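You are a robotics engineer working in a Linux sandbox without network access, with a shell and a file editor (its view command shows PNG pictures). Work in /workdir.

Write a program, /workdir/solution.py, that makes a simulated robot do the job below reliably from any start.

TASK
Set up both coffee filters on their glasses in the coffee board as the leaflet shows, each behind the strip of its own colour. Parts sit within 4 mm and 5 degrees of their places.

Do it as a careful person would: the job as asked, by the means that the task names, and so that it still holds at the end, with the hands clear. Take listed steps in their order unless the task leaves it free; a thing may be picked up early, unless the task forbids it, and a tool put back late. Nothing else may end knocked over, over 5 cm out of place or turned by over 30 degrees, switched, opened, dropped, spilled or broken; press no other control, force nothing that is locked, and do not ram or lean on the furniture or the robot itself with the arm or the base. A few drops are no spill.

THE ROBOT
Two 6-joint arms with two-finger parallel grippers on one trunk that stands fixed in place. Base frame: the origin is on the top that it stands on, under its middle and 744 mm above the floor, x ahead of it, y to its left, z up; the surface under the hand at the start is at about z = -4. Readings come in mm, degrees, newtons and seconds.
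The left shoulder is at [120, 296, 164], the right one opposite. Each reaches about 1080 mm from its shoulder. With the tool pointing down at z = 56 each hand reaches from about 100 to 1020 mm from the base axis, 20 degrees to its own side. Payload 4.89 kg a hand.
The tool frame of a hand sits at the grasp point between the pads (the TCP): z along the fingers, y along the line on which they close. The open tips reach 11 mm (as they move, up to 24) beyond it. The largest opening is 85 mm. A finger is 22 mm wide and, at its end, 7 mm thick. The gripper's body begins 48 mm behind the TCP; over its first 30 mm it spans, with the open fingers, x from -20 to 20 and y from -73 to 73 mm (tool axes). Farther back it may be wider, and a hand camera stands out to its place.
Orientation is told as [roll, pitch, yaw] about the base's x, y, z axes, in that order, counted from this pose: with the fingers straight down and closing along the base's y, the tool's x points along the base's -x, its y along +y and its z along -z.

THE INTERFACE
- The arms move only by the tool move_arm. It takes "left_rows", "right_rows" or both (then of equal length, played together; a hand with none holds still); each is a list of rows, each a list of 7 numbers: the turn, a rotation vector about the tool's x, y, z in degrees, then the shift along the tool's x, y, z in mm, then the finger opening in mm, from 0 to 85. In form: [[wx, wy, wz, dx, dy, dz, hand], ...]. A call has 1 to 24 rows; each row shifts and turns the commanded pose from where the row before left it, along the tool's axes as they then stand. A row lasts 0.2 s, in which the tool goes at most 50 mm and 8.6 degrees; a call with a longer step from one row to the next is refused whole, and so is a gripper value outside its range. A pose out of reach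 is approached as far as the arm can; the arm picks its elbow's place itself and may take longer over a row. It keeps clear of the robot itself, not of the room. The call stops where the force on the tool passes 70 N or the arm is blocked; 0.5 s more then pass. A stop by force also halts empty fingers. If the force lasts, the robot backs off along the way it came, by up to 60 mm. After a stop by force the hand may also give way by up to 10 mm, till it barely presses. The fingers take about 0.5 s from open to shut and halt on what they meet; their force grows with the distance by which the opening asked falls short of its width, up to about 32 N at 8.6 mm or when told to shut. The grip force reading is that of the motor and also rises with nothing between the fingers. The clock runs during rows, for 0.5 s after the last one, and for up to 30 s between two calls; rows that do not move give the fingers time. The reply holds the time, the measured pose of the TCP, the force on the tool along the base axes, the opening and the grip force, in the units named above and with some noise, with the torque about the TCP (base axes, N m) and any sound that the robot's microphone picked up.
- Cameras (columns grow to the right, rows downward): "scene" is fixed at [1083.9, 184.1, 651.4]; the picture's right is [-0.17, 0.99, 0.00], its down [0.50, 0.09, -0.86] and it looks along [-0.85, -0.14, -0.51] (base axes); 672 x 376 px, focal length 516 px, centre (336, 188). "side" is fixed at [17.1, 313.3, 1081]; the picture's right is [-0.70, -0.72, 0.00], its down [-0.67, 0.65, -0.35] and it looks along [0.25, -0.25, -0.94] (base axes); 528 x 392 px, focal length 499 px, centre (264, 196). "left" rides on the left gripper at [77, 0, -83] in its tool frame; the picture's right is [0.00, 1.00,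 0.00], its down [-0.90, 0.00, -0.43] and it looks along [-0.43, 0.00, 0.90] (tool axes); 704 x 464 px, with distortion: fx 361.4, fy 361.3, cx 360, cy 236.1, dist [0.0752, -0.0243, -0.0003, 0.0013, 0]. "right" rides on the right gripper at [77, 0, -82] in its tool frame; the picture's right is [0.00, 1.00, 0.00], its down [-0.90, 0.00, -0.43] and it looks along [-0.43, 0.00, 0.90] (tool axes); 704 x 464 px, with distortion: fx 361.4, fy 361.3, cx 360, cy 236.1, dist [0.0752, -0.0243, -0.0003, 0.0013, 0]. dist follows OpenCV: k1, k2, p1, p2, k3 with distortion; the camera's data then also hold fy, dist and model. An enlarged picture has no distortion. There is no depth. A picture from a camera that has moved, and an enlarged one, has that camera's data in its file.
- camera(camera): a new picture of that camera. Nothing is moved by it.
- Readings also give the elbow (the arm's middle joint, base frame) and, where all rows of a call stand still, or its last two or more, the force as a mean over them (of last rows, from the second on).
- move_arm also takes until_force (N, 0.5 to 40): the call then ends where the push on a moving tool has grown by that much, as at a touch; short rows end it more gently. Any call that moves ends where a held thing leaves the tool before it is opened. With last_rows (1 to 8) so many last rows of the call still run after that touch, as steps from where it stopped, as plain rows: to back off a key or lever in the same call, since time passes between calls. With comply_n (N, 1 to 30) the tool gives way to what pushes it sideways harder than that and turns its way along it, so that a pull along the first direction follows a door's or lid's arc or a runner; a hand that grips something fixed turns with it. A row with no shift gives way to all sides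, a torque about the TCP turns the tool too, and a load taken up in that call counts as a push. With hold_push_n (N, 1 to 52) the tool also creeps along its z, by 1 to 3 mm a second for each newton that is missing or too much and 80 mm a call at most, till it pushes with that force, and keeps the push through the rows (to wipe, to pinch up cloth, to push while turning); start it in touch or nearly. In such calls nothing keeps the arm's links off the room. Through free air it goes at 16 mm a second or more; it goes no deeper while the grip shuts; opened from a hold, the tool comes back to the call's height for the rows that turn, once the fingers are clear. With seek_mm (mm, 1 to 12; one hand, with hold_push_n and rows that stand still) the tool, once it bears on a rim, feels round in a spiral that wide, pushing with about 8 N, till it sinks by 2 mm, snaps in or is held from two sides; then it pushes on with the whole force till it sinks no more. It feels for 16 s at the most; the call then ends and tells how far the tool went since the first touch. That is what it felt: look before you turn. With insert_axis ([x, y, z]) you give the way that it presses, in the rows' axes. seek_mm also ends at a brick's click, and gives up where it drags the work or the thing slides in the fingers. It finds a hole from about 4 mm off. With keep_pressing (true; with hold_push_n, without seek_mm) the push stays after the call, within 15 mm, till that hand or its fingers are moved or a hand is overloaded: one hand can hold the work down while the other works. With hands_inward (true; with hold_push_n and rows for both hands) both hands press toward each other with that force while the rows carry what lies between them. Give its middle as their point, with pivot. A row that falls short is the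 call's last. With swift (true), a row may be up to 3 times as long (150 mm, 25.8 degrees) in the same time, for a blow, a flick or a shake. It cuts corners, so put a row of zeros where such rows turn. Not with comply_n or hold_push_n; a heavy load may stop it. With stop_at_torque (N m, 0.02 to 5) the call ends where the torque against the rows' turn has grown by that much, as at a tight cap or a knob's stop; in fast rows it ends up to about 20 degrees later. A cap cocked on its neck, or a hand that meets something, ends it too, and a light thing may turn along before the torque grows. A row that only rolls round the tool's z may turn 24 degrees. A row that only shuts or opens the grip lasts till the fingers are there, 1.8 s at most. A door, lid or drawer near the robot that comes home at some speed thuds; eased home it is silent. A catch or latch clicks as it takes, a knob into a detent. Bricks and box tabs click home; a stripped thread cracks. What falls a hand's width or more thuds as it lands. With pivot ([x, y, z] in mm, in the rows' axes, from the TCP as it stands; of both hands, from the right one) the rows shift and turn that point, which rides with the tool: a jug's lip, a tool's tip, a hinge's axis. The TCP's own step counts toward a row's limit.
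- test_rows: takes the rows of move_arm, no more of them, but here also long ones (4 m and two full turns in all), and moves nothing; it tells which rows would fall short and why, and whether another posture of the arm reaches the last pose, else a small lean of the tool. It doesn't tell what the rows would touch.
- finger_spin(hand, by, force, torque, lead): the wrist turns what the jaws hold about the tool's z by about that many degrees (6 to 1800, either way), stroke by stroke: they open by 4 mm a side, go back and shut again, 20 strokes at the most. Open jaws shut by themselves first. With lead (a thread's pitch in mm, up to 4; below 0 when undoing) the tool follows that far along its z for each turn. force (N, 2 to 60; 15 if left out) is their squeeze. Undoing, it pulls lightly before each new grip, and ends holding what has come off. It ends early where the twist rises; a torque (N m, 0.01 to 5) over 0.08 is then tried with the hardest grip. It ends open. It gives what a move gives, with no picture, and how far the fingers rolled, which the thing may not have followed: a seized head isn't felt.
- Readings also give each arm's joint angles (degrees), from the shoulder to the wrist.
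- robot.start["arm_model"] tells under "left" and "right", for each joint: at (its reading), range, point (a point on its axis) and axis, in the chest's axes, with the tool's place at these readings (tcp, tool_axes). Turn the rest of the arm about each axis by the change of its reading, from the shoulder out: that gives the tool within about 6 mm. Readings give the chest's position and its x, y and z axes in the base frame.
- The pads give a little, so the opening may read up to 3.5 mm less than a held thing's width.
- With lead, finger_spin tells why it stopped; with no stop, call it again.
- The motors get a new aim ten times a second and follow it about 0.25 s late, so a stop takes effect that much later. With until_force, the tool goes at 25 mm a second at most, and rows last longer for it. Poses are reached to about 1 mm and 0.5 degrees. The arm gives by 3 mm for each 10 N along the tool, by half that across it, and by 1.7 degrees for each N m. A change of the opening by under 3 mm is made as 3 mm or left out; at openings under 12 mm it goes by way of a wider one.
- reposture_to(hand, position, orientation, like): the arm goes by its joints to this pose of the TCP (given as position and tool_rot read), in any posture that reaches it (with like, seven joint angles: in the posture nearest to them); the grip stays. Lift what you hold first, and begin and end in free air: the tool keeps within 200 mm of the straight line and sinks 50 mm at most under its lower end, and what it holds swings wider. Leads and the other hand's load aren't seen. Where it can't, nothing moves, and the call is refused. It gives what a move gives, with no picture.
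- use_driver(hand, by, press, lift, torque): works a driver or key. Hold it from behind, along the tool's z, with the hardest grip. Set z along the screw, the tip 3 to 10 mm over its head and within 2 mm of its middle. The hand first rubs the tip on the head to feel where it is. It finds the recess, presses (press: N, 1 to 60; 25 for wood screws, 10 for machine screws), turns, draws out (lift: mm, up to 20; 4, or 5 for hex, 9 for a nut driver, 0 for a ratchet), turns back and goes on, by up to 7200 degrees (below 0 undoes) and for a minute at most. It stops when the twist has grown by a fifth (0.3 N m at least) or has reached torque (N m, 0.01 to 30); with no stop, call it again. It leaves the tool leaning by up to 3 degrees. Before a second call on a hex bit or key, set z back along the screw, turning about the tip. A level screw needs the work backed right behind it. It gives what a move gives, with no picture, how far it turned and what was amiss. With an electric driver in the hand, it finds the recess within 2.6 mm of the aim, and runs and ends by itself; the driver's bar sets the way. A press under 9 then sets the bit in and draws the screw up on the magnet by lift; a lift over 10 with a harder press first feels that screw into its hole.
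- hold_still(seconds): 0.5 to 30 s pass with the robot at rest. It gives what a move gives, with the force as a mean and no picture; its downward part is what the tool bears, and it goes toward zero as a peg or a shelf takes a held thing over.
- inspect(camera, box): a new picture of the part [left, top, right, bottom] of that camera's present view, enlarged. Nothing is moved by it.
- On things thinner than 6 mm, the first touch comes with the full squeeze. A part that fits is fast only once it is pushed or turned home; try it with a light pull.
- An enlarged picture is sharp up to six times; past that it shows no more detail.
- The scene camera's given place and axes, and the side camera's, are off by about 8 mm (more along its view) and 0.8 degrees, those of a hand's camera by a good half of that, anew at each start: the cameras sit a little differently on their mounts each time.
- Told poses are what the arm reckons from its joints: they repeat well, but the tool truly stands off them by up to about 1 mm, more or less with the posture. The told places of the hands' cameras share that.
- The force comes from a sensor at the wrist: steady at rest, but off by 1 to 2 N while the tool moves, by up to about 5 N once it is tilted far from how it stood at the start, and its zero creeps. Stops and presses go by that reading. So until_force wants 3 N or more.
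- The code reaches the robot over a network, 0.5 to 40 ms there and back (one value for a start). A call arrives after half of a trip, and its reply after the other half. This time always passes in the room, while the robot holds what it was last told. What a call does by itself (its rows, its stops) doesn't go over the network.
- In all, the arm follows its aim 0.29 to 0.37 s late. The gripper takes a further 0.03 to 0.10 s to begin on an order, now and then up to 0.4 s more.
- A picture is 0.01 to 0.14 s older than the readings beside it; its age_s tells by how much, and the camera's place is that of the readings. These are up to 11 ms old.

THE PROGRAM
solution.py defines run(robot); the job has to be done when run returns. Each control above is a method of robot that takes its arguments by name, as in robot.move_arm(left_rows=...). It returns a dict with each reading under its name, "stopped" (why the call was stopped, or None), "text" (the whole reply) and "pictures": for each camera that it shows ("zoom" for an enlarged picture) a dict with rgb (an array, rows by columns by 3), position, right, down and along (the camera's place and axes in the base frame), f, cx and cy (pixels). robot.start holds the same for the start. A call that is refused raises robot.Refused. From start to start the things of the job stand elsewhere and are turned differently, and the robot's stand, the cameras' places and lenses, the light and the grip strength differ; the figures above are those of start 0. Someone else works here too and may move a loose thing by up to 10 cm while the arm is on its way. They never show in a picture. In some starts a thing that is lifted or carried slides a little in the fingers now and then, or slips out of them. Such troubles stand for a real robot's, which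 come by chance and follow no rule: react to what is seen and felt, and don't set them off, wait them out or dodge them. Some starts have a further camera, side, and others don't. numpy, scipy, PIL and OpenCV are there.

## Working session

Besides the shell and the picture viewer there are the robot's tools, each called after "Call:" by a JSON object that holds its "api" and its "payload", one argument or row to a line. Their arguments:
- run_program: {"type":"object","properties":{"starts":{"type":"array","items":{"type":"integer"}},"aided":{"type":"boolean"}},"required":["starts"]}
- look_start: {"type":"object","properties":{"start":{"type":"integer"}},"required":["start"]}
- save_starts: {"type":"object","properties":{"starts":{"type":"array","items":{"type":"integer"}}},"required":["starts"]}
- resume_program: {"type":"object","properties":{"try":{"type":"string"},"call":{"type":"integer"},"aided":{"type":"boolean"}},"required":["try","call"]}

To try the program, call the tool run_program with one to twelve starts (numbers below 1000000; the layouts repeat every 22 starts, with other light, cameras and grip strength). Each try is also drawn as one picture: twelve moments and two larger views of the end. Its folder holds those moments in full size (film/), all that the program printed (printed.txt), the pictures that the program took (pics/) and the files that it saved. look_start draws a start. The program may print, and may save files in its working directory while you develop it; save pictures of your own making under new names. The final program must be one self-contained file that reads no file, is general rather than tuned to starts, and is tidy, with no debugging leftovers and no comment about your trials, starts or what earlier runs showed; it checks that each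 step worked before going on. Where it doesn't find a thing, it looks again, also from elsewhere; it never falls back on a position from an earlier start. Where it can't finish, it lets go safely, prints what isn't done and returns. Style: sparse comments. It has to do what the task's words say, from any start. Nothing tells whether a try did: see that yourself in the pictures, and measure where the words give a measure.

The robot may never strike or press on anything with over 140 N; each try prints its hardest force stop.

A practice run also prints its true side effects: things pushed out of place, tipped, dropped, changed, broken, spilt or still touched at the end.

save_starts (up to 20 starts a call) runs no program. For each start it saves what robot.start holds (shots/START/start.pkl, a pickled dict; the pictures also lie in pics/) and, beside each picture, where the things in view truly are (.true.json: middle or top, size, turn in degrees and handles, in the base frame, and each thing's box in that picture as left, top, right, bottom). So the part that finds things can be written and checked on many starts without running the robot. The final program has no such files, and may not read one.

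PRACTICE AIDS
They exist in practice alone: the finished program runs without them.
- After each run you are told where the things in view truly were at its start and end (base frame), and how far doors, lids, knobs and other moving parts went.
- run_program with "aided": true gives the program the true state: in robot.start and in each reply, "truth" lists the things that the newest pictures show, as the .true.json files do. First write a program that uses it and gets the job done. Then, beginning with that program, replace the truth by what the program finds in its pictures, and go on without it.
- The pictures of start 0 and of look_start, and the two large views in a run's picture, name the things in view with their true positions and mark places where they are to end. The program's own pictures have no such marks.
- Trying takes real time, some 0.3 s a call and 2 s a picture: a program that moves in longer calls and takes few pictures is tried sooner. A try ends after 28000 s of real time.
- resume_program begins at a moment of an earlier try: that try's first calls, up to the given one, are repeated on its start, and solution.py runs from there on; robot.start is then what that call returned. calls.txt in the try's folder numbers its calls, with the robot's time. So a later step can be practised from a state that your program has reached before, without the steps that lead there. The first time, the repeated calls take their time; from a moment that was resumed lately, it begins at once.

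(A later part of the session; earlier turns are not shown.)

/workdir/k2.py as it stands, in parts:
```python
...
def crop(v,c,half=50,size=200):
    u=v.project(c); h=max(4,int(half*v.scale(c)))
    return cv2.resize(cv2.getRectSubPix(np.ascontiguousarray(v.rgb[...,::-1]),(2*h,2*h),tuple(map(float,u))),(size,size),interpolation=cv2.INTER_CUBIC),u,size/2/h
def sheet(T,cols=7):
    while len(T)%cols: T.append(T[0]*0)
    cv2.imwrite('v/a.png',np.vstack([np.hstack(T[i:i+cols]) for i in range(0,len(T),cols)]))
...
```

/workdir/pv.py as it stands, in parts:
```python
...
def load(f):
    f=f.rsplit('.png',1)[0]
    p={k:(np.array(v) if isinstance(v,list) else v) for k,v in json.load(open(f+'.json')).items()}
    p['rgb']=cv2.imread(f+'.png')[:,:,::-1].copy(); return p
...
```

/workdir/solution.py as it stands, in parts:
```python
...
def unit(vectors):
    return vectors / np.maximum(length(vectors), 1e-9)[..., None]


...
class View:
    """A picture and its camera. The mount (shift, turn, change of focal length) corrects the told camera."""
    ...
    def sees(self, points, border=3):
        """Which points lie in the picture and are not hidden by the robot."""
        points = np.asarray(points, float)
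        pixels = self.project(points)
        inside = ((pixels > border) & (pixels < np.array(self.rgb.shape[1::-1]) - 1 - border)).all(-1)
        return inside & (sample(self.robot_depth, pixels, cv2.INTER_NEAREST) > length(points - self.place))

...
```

View /workdir/v/a.png

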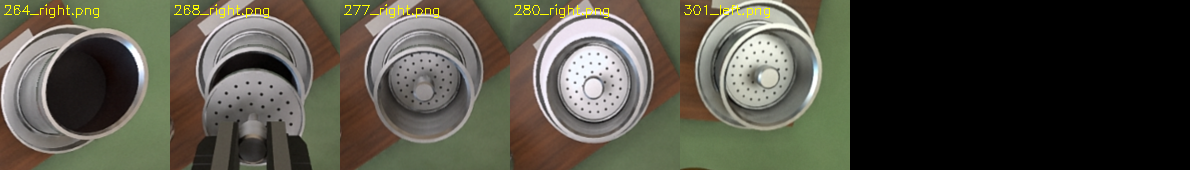

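View /workdir/runs/033_start414/film.png

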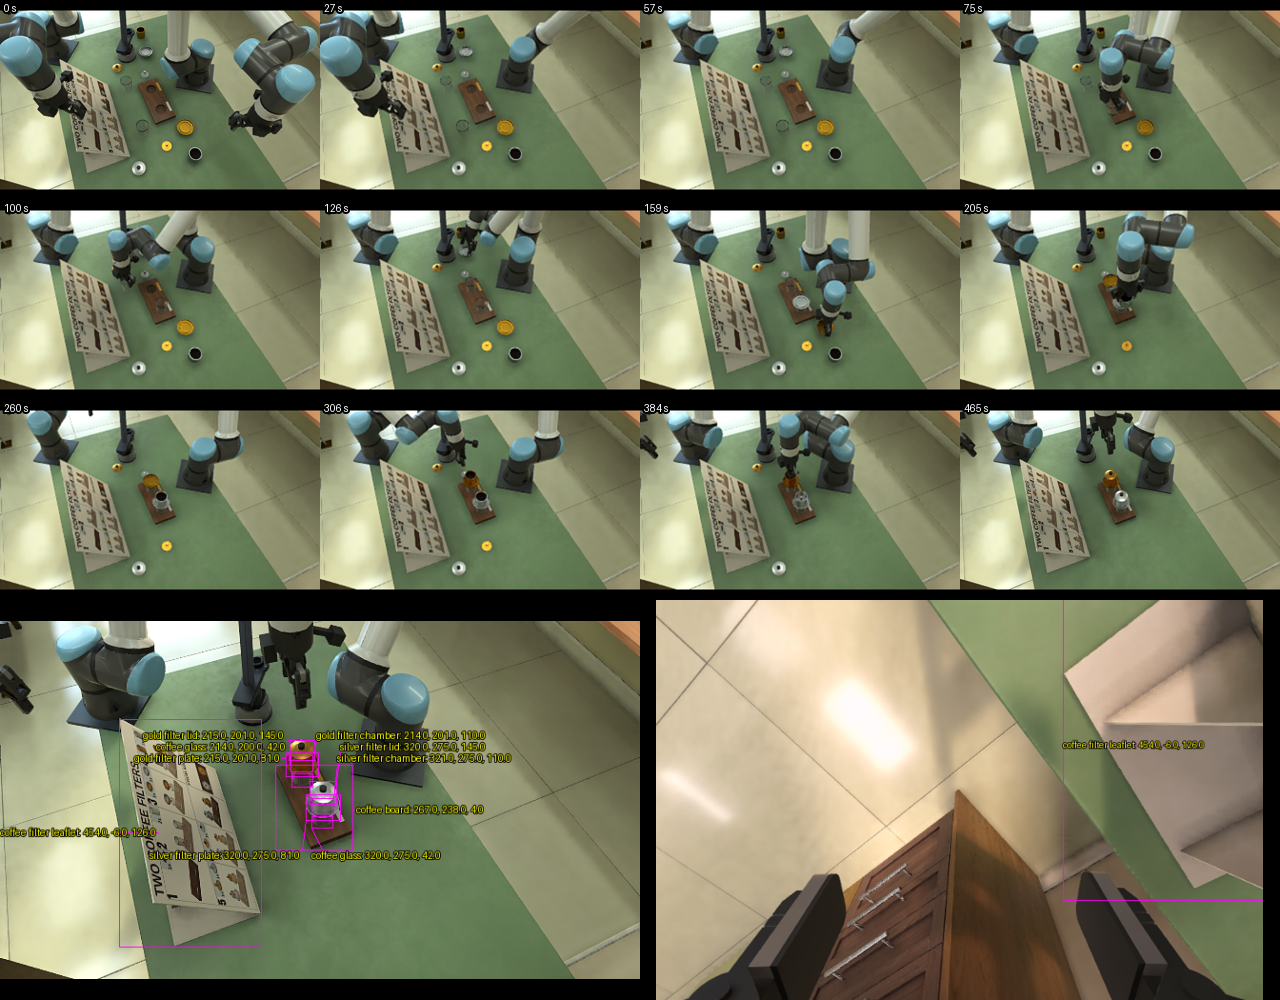

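Call:
{"api": "run_program", "payload": {
  "starts": [420,421,422,423,424,425,426,427,428,429]
}}

```text
start 420: the program ran to its end; ended at 430 s after 330 calls; force stops 0; side effects: none; picture: runs/034_start420/film.png
truly, at the start (base frame, mm): coffee glass middle [281.0, 137.0, 31.0], turned -57.0 degrees; silver filter plate middle [451.0, -212.0, 4.0], turned 68.0 degrees; silver filter chamber middle [377.0, 170.0, 21.0], turned -24.0 degrees; silver filter press middle [389.0, -453.0, 9.0], turned 38.0 degrees; silver filter lid middle [236.0, 422.0, 7.0], turned 80.0 degrees; coffee glass middle [276.0, -275.0, 31.0], turned 13.0 degrees; gold filter plate middle [148.0, 150.0, 4.0], turned -66.0 degrees; gold filter chamber middle [442.0, -89.0, 21.0], turned 40.0 degrees; gold filter press middle [274.0, 302.0, 9.0], turned 128.0 degrees; gold filter lid middle [371.0, -349.0, 7.0], turned 97.0 degrees; coffee filter leaflet middle [628.0, 18.0, 126.0], turned -85.0 degrees; coffee board middle [297.0, -56.0, 4.0], turned -81.0 degrees
truly, at the end (base frame, mm): coffee glass middle [288.0, 8.0, 43.0], turned -67.0 degrees; silver filter plate middle [287.0, 8.0, 82.0], turned 107.0 degrees; silver filter chamber middle [286.0, 9.0, 111.0], turned 27.0 degrees; silver filter press middle [286.0, 10.0, 117.0], turned 58.0 degrees; silver filter lid middle [287.0, 8.0, 146.0], turned 160.0 degrees; coffee glass middle [309.0, -120.0, 43.0], turned 13.0 degrees; gold filter plate middle [308.0, -120.0, 82.0], turned -126.0 degrees; gold filter chamber middle [308.0, -120.0, 111.0], turned 30.0 degrees; gold filter press middle [307.0, -121.0, 117.0], turned 178.0 degrees; gold filter lid middle [308.0, -120.0, 146.0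], turned 48.0 degrees; coffee board middle [297.0, -56.0, 4.0], turned -81.0 degrees; coffee filter leaflet middle [628.0, 18.0, 126.0], turned -85.0 degrees

start 421: the program ran to its end; ended at 428 s after 335 calls; force stops 0; side effects: none; picture: runs/034_start421/film.png
truly, at the start (base frame, mm): coffee glass middle [395.0, 44.0, 32.0], turned -97.0 degrees; silver filter plate middle [-45.0, -337.0, 5.0], turned -13.0 degrees; silver filter chamber middle [130.0, 218.0, 22.0], turned -39.0 degrees; silver filter press middle [204.0, -398.0, 11.0], turned 74.0 degrees; silver filter lid middle [15.0, 120.0, 8.0], turned 72.0 degrees; coffee glass middle [229.0, -285.0, 32.0], turned -1.0 degrees; gold filter plate middle [216.0, 357.0, 5.0], turned 159.0 degrees; gold filter chamber middle [290.0, -197.0, 22.0], turned 156.0 degrees; gold filter press middle [340.0, 199.0, 11.0], turned 109.0 degrees; gold filter lid middle [128.0, -311.0, 8.0], turned -154.0 degrees; coffee filter leaflet middle [522.0, -148.0, 127.0], turned -110.0 degrees; coffee board middle [195.0, -51.0, 6.0], turned -104.0 degrees
truly, at the end (base frame, mm): coffee glass middle [211.0, 11.0, 44.0], turned -127.0 degrees; silver filter plate middle [211.0, 11.0, 83.0], turned -72.0 degrees; silver filter chamber middle [212.0, 12.0, 112.0], turned -30.0 degrees; silver filter press middle [212.0, 12.0, 119.0], turned 64.0 degrees; silver filter lid middle [212.0, 12.0, 147.0], turned 122.0 degrees; coffee glass middle [180.0, -115.0, 44.0], turned 60.0 degrees; gold filter plate middle [181.0, -115.0, 83.0], turned 99.0 degrees; gold filter chamber middle [181.0, -114.0, 112.0], turned 95.0 degrees; gold filter press middle [182.0, -115.0, 119.0], turned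 59.0 degrees; gold filter lid middle [181.0, -114.0, 147.0], turned -114.0 degrees; coffee board middle [195.0, -51.0, 6.0], turned -104.0 degrees; coffee filter leaflet middle [522.0, -148.0, 127.0], turned -110.0 degrees

start 422: the program ran to its end; ended at 421 s after 326 calls; force stops 0; side effects: none; picture: runs/034_start422/film.png
truly, at the start (base frame, mm): coffee glass middle [364.0, 183.0, 37.0], turned -118.0 degrees; silver filter plate middle [187.0, -279.0, 10.0], turned 150.0 degrees; silver filter chamber middle [407.0, -50.0, 27.0], turned -172.0 degrees; silver filter press middle [97.0, -78.0, 15.0], turned -36.0 degrees; silver filter lid middle [222.0, 396.0, 13.0], turned 36.0 degrees; coffee glass middle [443.0, -162.0, 37.0], turned 99.0 degrees; gold filter plate middle [25.0, 240.0, 10.0], turned 16.0 degrees; gold filter chamber middle [421.0, -312.0, 27.0], turned -2.0 degrees; gold filter press middle [89.0, 145.0, 15.0], turned 4.0 degrees; gold filter lid middle [382.0, -428.0, 13.0], turned 32.0 degrees; coffee filter leaflet middle [573.0, 98.0, 132.0], turned -85.0 degrees; coffee board middle [254.0, -3.0, 10.0], turned -84.0 degrees
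truly, at the end (base frame, mm): coffee glass middle [247.0, 61.0, 49.0], turned -149.0 degrees; silver filter plate middle [246.0, 62.0, 88.0], turned 19.0 degrees; silver filter chamber middle [246.0, 62.0, 117.0], turned 107.0 degrees; silver filter press middle [246.0, 62.0, 123.0], turned -61.0 degrees; silver filter lid middle [245.0, 63.0, 152.0], turned 130.0 degrees; coffee glass middle [261.0, -68.0, 49.0], turned 99.0 degrees; gold filter plate middle [260.0, -67.0, 88.0], turned 47.0 degrees; gold filter chamber middle [260.0, -66.0, 117.0], turned -72.0 degrees; gold filter press middle [259.0, -67.0, 123.0], turned 115.0 degrees; gold filter lid middle [260.0, -66.0, 152.0], turned -8.0 degrees; coffee board middle [254.0, -3.0, 10.0], turned -84.0 degrees; coffee filter leaflet middle [573.0, 98.0, 132.0], turned -85.0 degrees

start 423: the program ran to its end; ended at 432 s after 339 calls; force stops 0; side effects: none; picture: runs/034_start423/film.png
truly, at the start (base frame, mm): coffee glass middle [340.0, 76.0, 31.0], turned -133.0 degrees; silver filter plate middle [97.0, -253.0, 4.0], turned 135.0 degrees; silver filter chamber middle [103.0, 212.0, 21.0], turned -175.0 degrees; silver filter press middle [1.0, -122.0, 9.0], turned -157.0 degrees; silver filter lid middle [440.0, 347.0, 7.0], turned -40.0 degrees; coffee glass middle [260.0, -184.0, 31.0], turned -98.0 degrees; gold filter plate middle [194.0, 425.0, 4.0], turned -48.0 degrees; gold filter chamber middle [355.0, -123.0, 21.0], turned 108.0 degrees; gold filter press middle [413.0, 219.0, 9.0], turned -142.0 degrees; gold filter lid middle [231.0, -413.0, 7.0], turned -130.0 degrees; coffee filter leaflet middle [551.0, -74.0, 126.0], turned -94.0 degrees; coffee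 board middle [201.0, -5.0, 4.0], turned -94.0 degrees
truly, at the end (base frame, mm): coffee glass middle [206.0, 61.0, 43.0], turned -114.0 degrees; silver filter plate middle [205.0, 60.0, 82.0], turned 95.0 degrees; silver filter chamber middle [205.0, 60.0, 111.0], turned 144.0 degrees; silver filter lid middle [205.0, 59.0, 146.0], turned -40.0 degrees; coffee glass middle [196.0, -69.0, 43.0], turned -149.0 degrees; gold filter plate middle [196.0, -70.0, 82.0], turned -39.0 degrees; gold filter chamber middle [197.0, -70.0, 111.0], turned 28.0 degrees; gold filter press middle [198.0, -70.0, 117.0], turned -162.0 degrees; gold filter lid middle [196.0, -70.0, 146.0], turned 160.0 degrees; coffee board middle [201.0, -5.0, 4.0], turned -94.0 degrees; coffee filter leaflet middle [551.0, -74.0, 126.0], turned -94.0 degrees
The plate of the gold filter: it has turned in the fingers.

start 424: the program ran to its end; ended at 421 s after 331 calls; force stops 0; side effects: none; picture: runs/034_start424/film.png
truly, at the start (base frame, mm): coffee glass middle [338.0, 118.0, 32.0], turned 32.0 degrees; silver filter plate middle [165.0, -520.0, 5.0], turned 31.0 degrees; silver filter chamber middle [466.0, 145.0, 22.0], turned 174.0 degrees; silver filter press middle [170.0, -338.0, 10.0], turned -176.0 degrees; silver filter lid middle [273.0, 287.0, 8.0], turned -156.0 degrees; coffee glass middle [286.0, -319.0, 32.0], turned 119.0 degrees; gold filter plate middle [149.0, 120.0, 5.0], turned 10.0 degrees; gold filter chamber middle [418.0, -328.0, 22.0], turned -115.0 degrees; gold filter press middle [453.0, 300.0, 10.0], turned -83.0 degrees; gold filter lid middle [295.0, -500.0, 8.0], turned -144.0 degrees
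truly, at the end (base frame, mm): coffee glass middle [271.0, -45.0, 44.0], turned 62.0 degrees; silver filter plate middle [272.0, -44.0, 83.0], turned -20.0 degrees; silver filter chamber middle [272.0, -44.0, 112.0], turned -136.0 degrees; silver filter press middle [273.0, -44.0, 118.0], turned -177.0 degrees; silver filter lid middle [273.0, -44.0, 147.0], turned -137.0 degrees; coffee glass middle [269.0, -174.0, 44.0], turned 59.0 degrees; gold filter plate middle [269.0, -173.0, 83.0], turned -30.0 degrees; gold filter chamber middle [269.0, -172.0, 112.0], turned -116.0 degrees; gold filter press middle [270.0, -173.0, 118.0], turned -53.0 degrees; gold filter lid middle [270.0, -173.0, 147.0], turned 155.0 degrees; coffee board middle [270.0, -109.0, 5.0], turned -91.0 degrees; coffee filter leaflet middle [595.0, -176.0, 127.0], turned -92.0 degrees

start 425: the program ran to its end; ended at 591 s after 426 calls; force stops 0; side effects: none; picture: runs/034_start425/film.png
truly, at the start (base frame, mm): coffee glass middle [294.0, 152.0, 29.0], turned -115.0 degrees; silver filter plate middle [186.0, -297.0, 2.0], turned -11.0 degrees; silver filter chamber middle [457.0, 238.0, 19.0], turned 126.0 degrees; silver filter press middle [129.0, -81.0, 7.0], turned -13.0 degrees; silver filter lid middle [99.0, 26.0, 5.0], turned 161.0 degrees; coffee glass middle [317.0, -235.0, 29.0], turned -105.0 degrees; gold filter plate middle [298.0, 308.0, 2.0], turned 155.0 degrees; gold filter chamber middle [318.0, -500.0, 19.0], turned -94.0 degrees; gold filter press middle [174.0, 213.0, 7.0], turned 26.0 degrees; gold filter lid middle [158.0, -203.0, 5.0], turned -90.0 degrees; coffee filter leaflet middle [531.0, -79.0, 124.0], turned -79.0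 degrees; coffee board middle [277.0, -41.0, 2.0], turned -93.0 degrees
truly, at the end (base frame, mm): coffee glass middle [281.0, 23.0, 41.0], turned -155.0 degrees; silver filter plate middle [281.0, 24.0, 80.0], turned -11.0 degrees; silver filter chamber middle [281.0, 23.0, 109.0], turned -114.0 degrees; silver filter press middle [281.0, 24.0, 115.0], turned -84.0 degrees; silver filter lid middle [280.0, 23.0, 144.0], turned -118.0 degrees; coffee glass middle [274.0, -107.0, 41.0], turned -104.0 degrees; gold filter plate middle [273.0, -108.0, 80.0], turned 166.0 degrees; gold filter chamber middle [274.0, -108.0, 109.0], turned 136.0 degrees; gold filter press middle [273.0, -108.0, 115.0], turned 97.0 degrees; gold filter lid middle [274.0, -108.0, 144.0], turned -117.0 degrees; coffee board middle [277.0, -41.0, 2.0], turned -93.0 degrees; coffee filter leaflet middle [531.0, -79.0, 124.0], turned -79.0 degrees
The plate of the gold filter: it slipped out of the fingers.
The chamber of the silver filter: the fingers met something on the way down.
The chamber of the silver filter: it is not where it was.
The press of the gold filter: it slipped out of the fingers.

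start 426: the program ran to its end; ended at 504 s after 369 calls; force stops 0; side effects: none; picture: runs/034_start426/film.png
truly, at the start (base frame, mm): coffee glass middle [363.0, 110.0, 37.0], turned -91.0 degrees; silver filter plate middle [333.0, -403.0, 10.0], turned -19.0 degrees; silver filter chamber middle [192.0, 414.0, 27.0], turned 38.0 degrees; silver filter press middle [156.0, -140.0, 15.0], turned 17.0 degrees; silver filter lid middle [420.0, 272.0, 13.0], turned 39.0 degrees; coffee glass middle [366.0, -278.0, 37.0], turned -94.0 degrees; gold filter plate middle [231.0, 134.0, 10.0], turned -117.0 degrees; gold filter chamber middle [424.0, -97.0, 27.0], turned -179.0 degrees; gold filter press middle [462.0, -3.0, 15.0], turned 111.0 degrees; gold filter lid middle [189.0, -290.0, 13.0], turned 61.0 degrees; coffee filter leaflet middle [634.0, 49.0, 132.0], turned -89.0 degrees
truly, at the end (base frame, mm): coffee glass middle [293.0, -19.0, 49.0], turned -11.0 degrees; silver filter plate middle [293.0, -18.0, 88.0], turned -79.0 degrees; silver filter chamber middle [293.0, -18.0, 117.0], turned 18.0 degrees; silver filter press middle [294.0, -18.0, 123.0], turned 65.0 degrees; silver filter lid middle [293.0, -19.0, 152.0], turned 20.0 degrees; coffee glass middle [296.0, -148.0, 49.0], turned -154.0 degrees; gold filter plate middle [296.0, -148.0, 88.0], turned -148.0 degrees; gold filter chamber middle [296.0, -148.0, 117.0], turned 130.0 degrees; gold filter press middle [296.0, -148.0, 123.0], turned 82.0 degrees; gold filter lid middle [296.0, -148.0, 152.0], turned 90.0 degrees; coffee board middle [295.0, -83.0, 10.0], turned -89.0 degrees; coffee filter leaflet middle [634.0, 49.0, 132.0], turned -89.0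 degrees
The glass of the silver filter: it is not where it was.
The glass of the silver filter: it is not where it was.

start 427: the program ran to its end; ended at 448 s after 342 calls; force stops 0; side effects: none; picture: runs/034_start427/film.png
truly, at the start (base frame, mm): coffee glass middle [241.0, 176.0, 37.0], turned -139.0 degrees; silver filter plate middle [-106.0, -249.0, 10.0], turned -151.0 degrees; silver filter chamber middle [276.0, 421.0, 27.0], turned -50.0 degrees; silver filter press middle [67.0, -266.0, 15.0], turned 175.0 degrees; silver filter lid middle [373.0, 318.0, 13.0], turned 168.0 degrees; coffee glass middle [270.0, -254.0, 37.0], turned 173.0 degrees; gold filter plate middle [334.0, 12.0, 10.0], turned -28.0 degrees; gold filter chamber middle [182.0, -321.0, 27.0], turned -177.0 degrees; gold filter press middle [90.0, 283.0, 15.0], turned 96.0 degrees; gold filter lid middle [186.0, -221.0, 13.0], turned 151.0 degrees; coffee filter leaflet middle [535.0, -116.0, 132.0], turned -103.0 degrees; coffee board middle [187.0, -32.0, 10.0], turned -102.0 degrees
truly, at the end (base frame, mm): coffee glass middle [200.0, 32.0, 49.0], turned 161.0 degrees; silver filter plate middle [200.0, 33.0, 88.0], turned -59.0 degrees; silver filter chamber middle [200.0, 32.0, 117.0], turned -71.0 degrees; silver filter press middle [200.0, 33.0, 123.0], turned 165.0 degrees; silver filter lid middle [201.0, 31.0, 152.0], turned 168.0 degrees; coffee glass middle [173.0, -96.0, 49.0], turned 174.0 degrees; gold filter plate middle [172.0, -96.0, 88.0], turned -118.0 degrees; gold filter chamber middle [173.0, -96.0, 117.0], turned -167.0 degrees; gold filter lid middle [173.0, -96.0, 152.0], turned 111.0 degrees; coffee board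 middle [187.0, -32.0, 10.0], turned -102.0 degrees; coffee filter leaflet middle [535.0, -116.0, 132.0], turned -103.0 degrees

start 428: the program ran to its end; ended at 476 s after 340 calls; force stops 0; side effects: none; picture: runs/034_start428/film.png
truly, at the start (base frame, mm): coffee glass middle [308.0, 6.0, 29.0], turned -106.0 degrees; silver filter plate middle [251.0, -385.0, 2.0], turned 10.0 degrees; silver filter chamber middle [418.0, 178.0, 19.0], turned -86.0 degrees; silver filter press middle [-52.0, -275.0, 7.0], turned 6.0 degrees; silver filter lid middle [246.0, 333.0, 5.0], turned -31.0 degrees; coffee glass middle [279.0, -249.0, 29.0], turned -87.0 degrees; gold filter plate middle [236.0, 227.0, 2.0], turned 165.0 degrees; gold filter chamber middle [263.0, -142.0, 19.0], turned 72.0 degrees; gold filter press middle [309.0, 108.0, 7.0], turned -3.0 degrees; gold filter lid middle [127.0, -232.0, 5.0], turned 123.0 degrees; coffee filter leaflet middle [520.0, -83.0, 124.0], turned -103.0 degrees; coffee board middle [168.0, -42.0, 2.0], turned -102.0 degrees
truly, at the end (base frame, mm): coffee glass middle [181.0, 21.0, 41.0], turned -56.0 degrees; silver filter plate middle [180.0, 21.0, 80.0], turned -30.0 degrees; silver filter chamber middle [180.0, 20.0, 109.0], turned -66.0 degrees; silver filter press middle [179.0, 21.0, 115.0], turned -23.0 degrees; silver filter lid middle [180.0, 20.0, 144.0], turned -41.0 degrees; coffee glass middle [156.0, -106.0, 41.0], turned -97.0 degrees; gold filter plate middle [155.0, -107.0, 80.0], turned 124.0 degrees; gold filter chamber middle [155.0, -107.0, 109.0], turned 21.0 degrees; gold filter press middle [155.0, -107.0, 115.0], turned 48.0 degrees; gold filter lid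 middle [155.0, -107.0, 144.0], turned 113.0 degrees; coffee board middle [168.0, -42.0, 2.0], turned -102.0 degrees; coffee filter leaflet middle [520.0, -83.0, 124.0], turned -103.0 degrees

start 429: the program ran to its end; ended at 481 s after 347 calls; force stops 0; side effects: none; picture: runs/034_start429/film.png
truly, at the start (base frame, mm): coffee glass middle [171.0, -257.0, 29.0], turned 15.0 degrees; silver filter plate middle [323.0, 258.0, 2.0], turned -147.0 degrees; silver filter chamber middle [405.0, -206.0, 19.0], turned 96.0 degrees; silver filter press middle [194.0, 383.0, 7.0], turned -103.0 degrees; silver filter lid middle [413.0, -398.0, 5.0], turned -77.0 degrees; coffee glass middle [2.0, 105.0, 29.0], turned 76.0 degrees; gold filter plate middle [27.0, -103.0, 2.0], turned 85.0 degrees; gold filter chamber middle [166.0, 169.0, 19.0], turned 153.0 degrees; gold filter press middle [200.0, -345.0, 7.0], turned -143.0 degrees; gold filter lid middle [356.0, 61.0, 5.0], turned 120.0 degrees; coffee board middle [176.0, -66.0, 2.0], turned 95.0 degrees
truly, at the end (base frame, mm): coffee glass middle [181.0, -130.0, 41.0], turned 14.0 degrees; silver filter plate middle [182.0, -131.0, 80.0], turned 112.0 degrees; silver filter chamber middle [182.0, -131.0, 109.0], turned 6.0 degrees; silver filter press middle [181.0, -131.0, 115.0], turned -143.0 degrees; silver filter lid middle [181.0, -130.0, 144.0], turned -166.0 degrees; coffee glass middle [172.0, -1.0, 41.0], turned 26.0 degrees; gold filter plate middle [171.0, -2.0, 80.0], turned 65.0 degrees; gold filter chamber middle [171.0, -3.0, 109.0], turned -167.0 degrees; gold filter press middle [170.0, -2.0, 115.0], turned -104.0 degrees; gold filter lid middle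 [171.0, -2.0, 144.0], turned 90.0 degrees; coffee filter leaflet middle [-169.0, -94.0, 124.0], turned 95.0 degrees
```

```bash
cd /workdir && ls runs/034_start420
```

```text
calls.txt
film
film.png
pics
printed.txt
solution.py
```

```bash
cd /workdir && cat > m4.py <<'E'
from k2 import *
T=[]
for run,c in (('423',[205,60,130.]),('427',[173,-96,136.])):
    A=[]; c=np.array(c)
    for f in sorted(glob.glob(f'runs/034_start{run}/pics/*.png'))[-28:]:
        v=View(load(f),np.zeros(7),[])
        if v.sees(c,30) and unit(v.place-c)[2]>0.85: 
            im=crop(v,c,50,150)[0]; cv2.putText(im,run+' '+f.split('/')[-1][:3],(3,14),0,.45,(0,255,255)); A.append(im)
    A=A[-8:]; T+=A+[A[0]*0]*(8-len(A))
sheet(T,8)
E
python m4.py; cmp solution.py runs/034_start429/solution.py && echo same; grep -n -i -E "debug|open\(|pickle|truth|trial|start [0-9]|TODO" solution.py; grep -c "#" solution.py; grep -n "print(" solution.py
```

```text
same
51
1348:    def imprint(self, hand, view, part):
1353:        self.imprints[hand] = Imprint(view.from_tool(*self.cameras[hand]), load)
1839:                print(f"The {kind.name} of the {colour} filter: {trouble}.")
1927:        load = self.eyes.imprint(hand, view, seen)
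2085:        print(f"Stopped: {impasse}. Not in place: {undone or 'nothing'}.")
```

View /workdir/v/a.png

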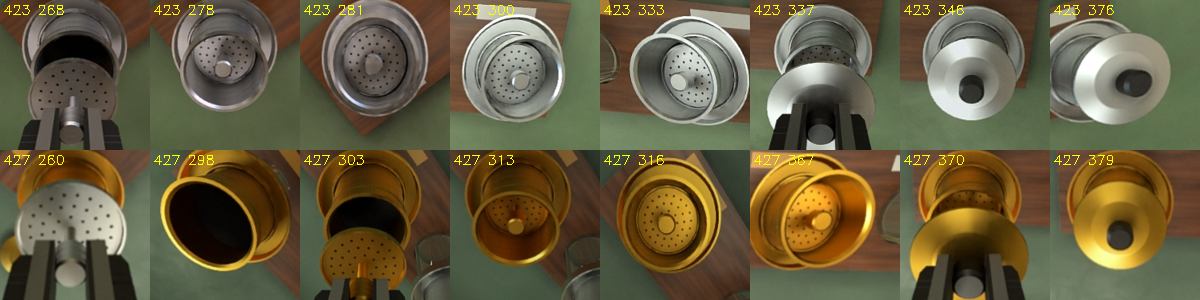

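Call:
{"api": "run_program", "payload": {
  "starts": [430,431]
}}

```text
start 430: the program ran to its end; ended at 452 s after 351 calls; force stops 0; side effects: none; picture: runs/035_start430/film.png
truly, at the start (base frame, mm): coffee glass middle [230.0, 358.0, 32.0], turned -97.0 degrees; silver filter plate middle [264.0, -199.0, 5.0], turned 40.0 degrees; silver filter chamber middle [324.0, 337.0, 22.0], turned -91.0 degrees; silver filter press middle [88.0, -22.0, 10.0], turned -74.0 degrees; silver filter lid middle [390.0, 242.0, 8.0], turned 117.0 degrees; coffee glass middle [459.0, -32.0, 32.0], turned -111.0 degrees; gold filter plate middle [34.0, 218.0, 5.0], turned -115.0 degrees; gold filter chamber middle [479.0, -164.0, 22.0], turned 63.0 degrees; gold filter press middle [256.0, 511.0, 10.0], turned -67.0 degrees; gold filter lid middle [354.0, -314.0, 8.0], turned -155.0 degrees; coffee filter leaflet middle [582.0, 222.0, 127.0], turned -78.0 degrees; coffee board middle [255.0, 111.0, 5.0], turned -80.0 degrees
truly, at the end (base frame, mm): coffee glass middle [243.0, 175.0, 44.0], turned -117.0 degrees; silver filter plate middle [243.0, 174.0, 83.0], turned -50.0 degrees; silver filter chamber middle [244.0, 175.0, 112.0], turned -11.0 degrees; silver filter lid middle [243.0, 174.0, 147.0], turned 86.0 degrees; coffee glass middle [265.0, 47.0, 44.0], turned 179.0 degrees; gold filter plate middle [266.0, 48.0, 83.0], turned -166.0 degrees; gold filter chamber middle [266.0, 48.0, 112.0], turned 30.0 degrees; gold filter press middle [266.0, 48.0, 118.0], turned -46.0 degrees; gold filter lid middle [266.0, 48.0, 147.0], turned 155.0 degrees; coffee board middle [255.0, 111.0, 5.0], turned -80.0 degrees; coffee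 filter leaflet middle [582.0, 222.0, 127.0], turned -78.0 degrees
The lid of the silver filter: it slipped out of the fingers.

start 431: the program ran to its end; ended at 456 s after 341 calls; force stops 0; side effects: none; picture: runs/035_start431/film.png
truly, at the start (base frame, mm): coffee glass middle [369.0, 350.0, 30.0], turned -89.0 degrees; silver filter plate middle [417.0, 61.0, 3.0], turned -64.0 degrees; silver filter chamber middle [227.0, 328.0, 20.0], turned 116.0 degrees; silver filter press middle [389.0, 191.0, 8.0], turned 72.0 degrees; silver filter lid middle [462.0, 297.0, 6.0], turned -78.0 degrees; coffee glass middle [286.0, -85.0, 30.0], turned -72.0 degrees; gold filter plate middle [258.0, 456.0, 3.0], turned 59.0 degrees; gold filter chamber middle [405.0, -165.0, 20.0], turned -101.0 degrees; gold filter press middle [181.0, 623.0, 8.0], turned 28.0 degrees; gold filter lid middle [314.0, -240.0, 6.0], turned -100.0 degrees; coffee filter leaflet middle [618.0, 243.0, 125.0], turned -90.0 degrees; coffee board middle [271.0, 134.0, 3.0], turned -89.0 degrees
truly, at the end (base frame, mm): coffee glass middle [270.0, 198.0, 42.0], turned -69.0 degrees; silver filter plate middle [270.0, 199.0, 81.0], turned -74.0 degrees; silver filter chamber middle [270.0, 198.0, 110.0], turned 136.0 degrees; silver filter press middle [269.0, 198.0, 116.0], turned 112.0 degrees; silver filter lid middle [269.0, 197.0, 145.0], turned -59.0 degrees; coffee glass middle [273.0, 69.0, 42.0], turned -122.0 degrees; gold filter plate middle [273.0, 68.0, 81.0], turned 169.0 degrees; gold filter chamber middle [273.0, 69.0, 110.0], turned 169.0 degrees; gold filter press middle [272.0, 69.0, 116.0], turned 68.0 degrees; gold filter lid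 middle [273.0, 69.0, 145.0], turned -109.0 degrees; coffee board middle [271.0, 134.0, 3.0], turned -89.0 degrees; coffee filter leaflet middle [618.0, 243.0, 125.0], turned -90.0 degrees
The glass of the gold filter: it is not where it was.
The glass of the gold filter: it is not where it was.
```

```bash
cd /workdir && sed -i "s/for run,c in .*/for run,c in (('430',[243,175,132.]),):/; s/034_start/035_start/; s/\[-28:\]/[-34:]/" m4.py && python m4.py; cmp solution.py runs/035_start431/solution.py && echo same; cat runs/03[345]_*/printed.txt | sed 's/.*: //' | sort | uniq -c
```

```text
same
      1 it has turned in the fingers.
      9 it is not where it was.
      5 it slipped out of the fingers.
      1 the fingers met something on the way down.
```

View /workdir/v/a.png

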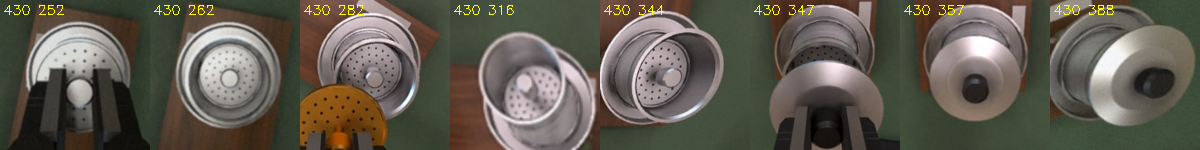

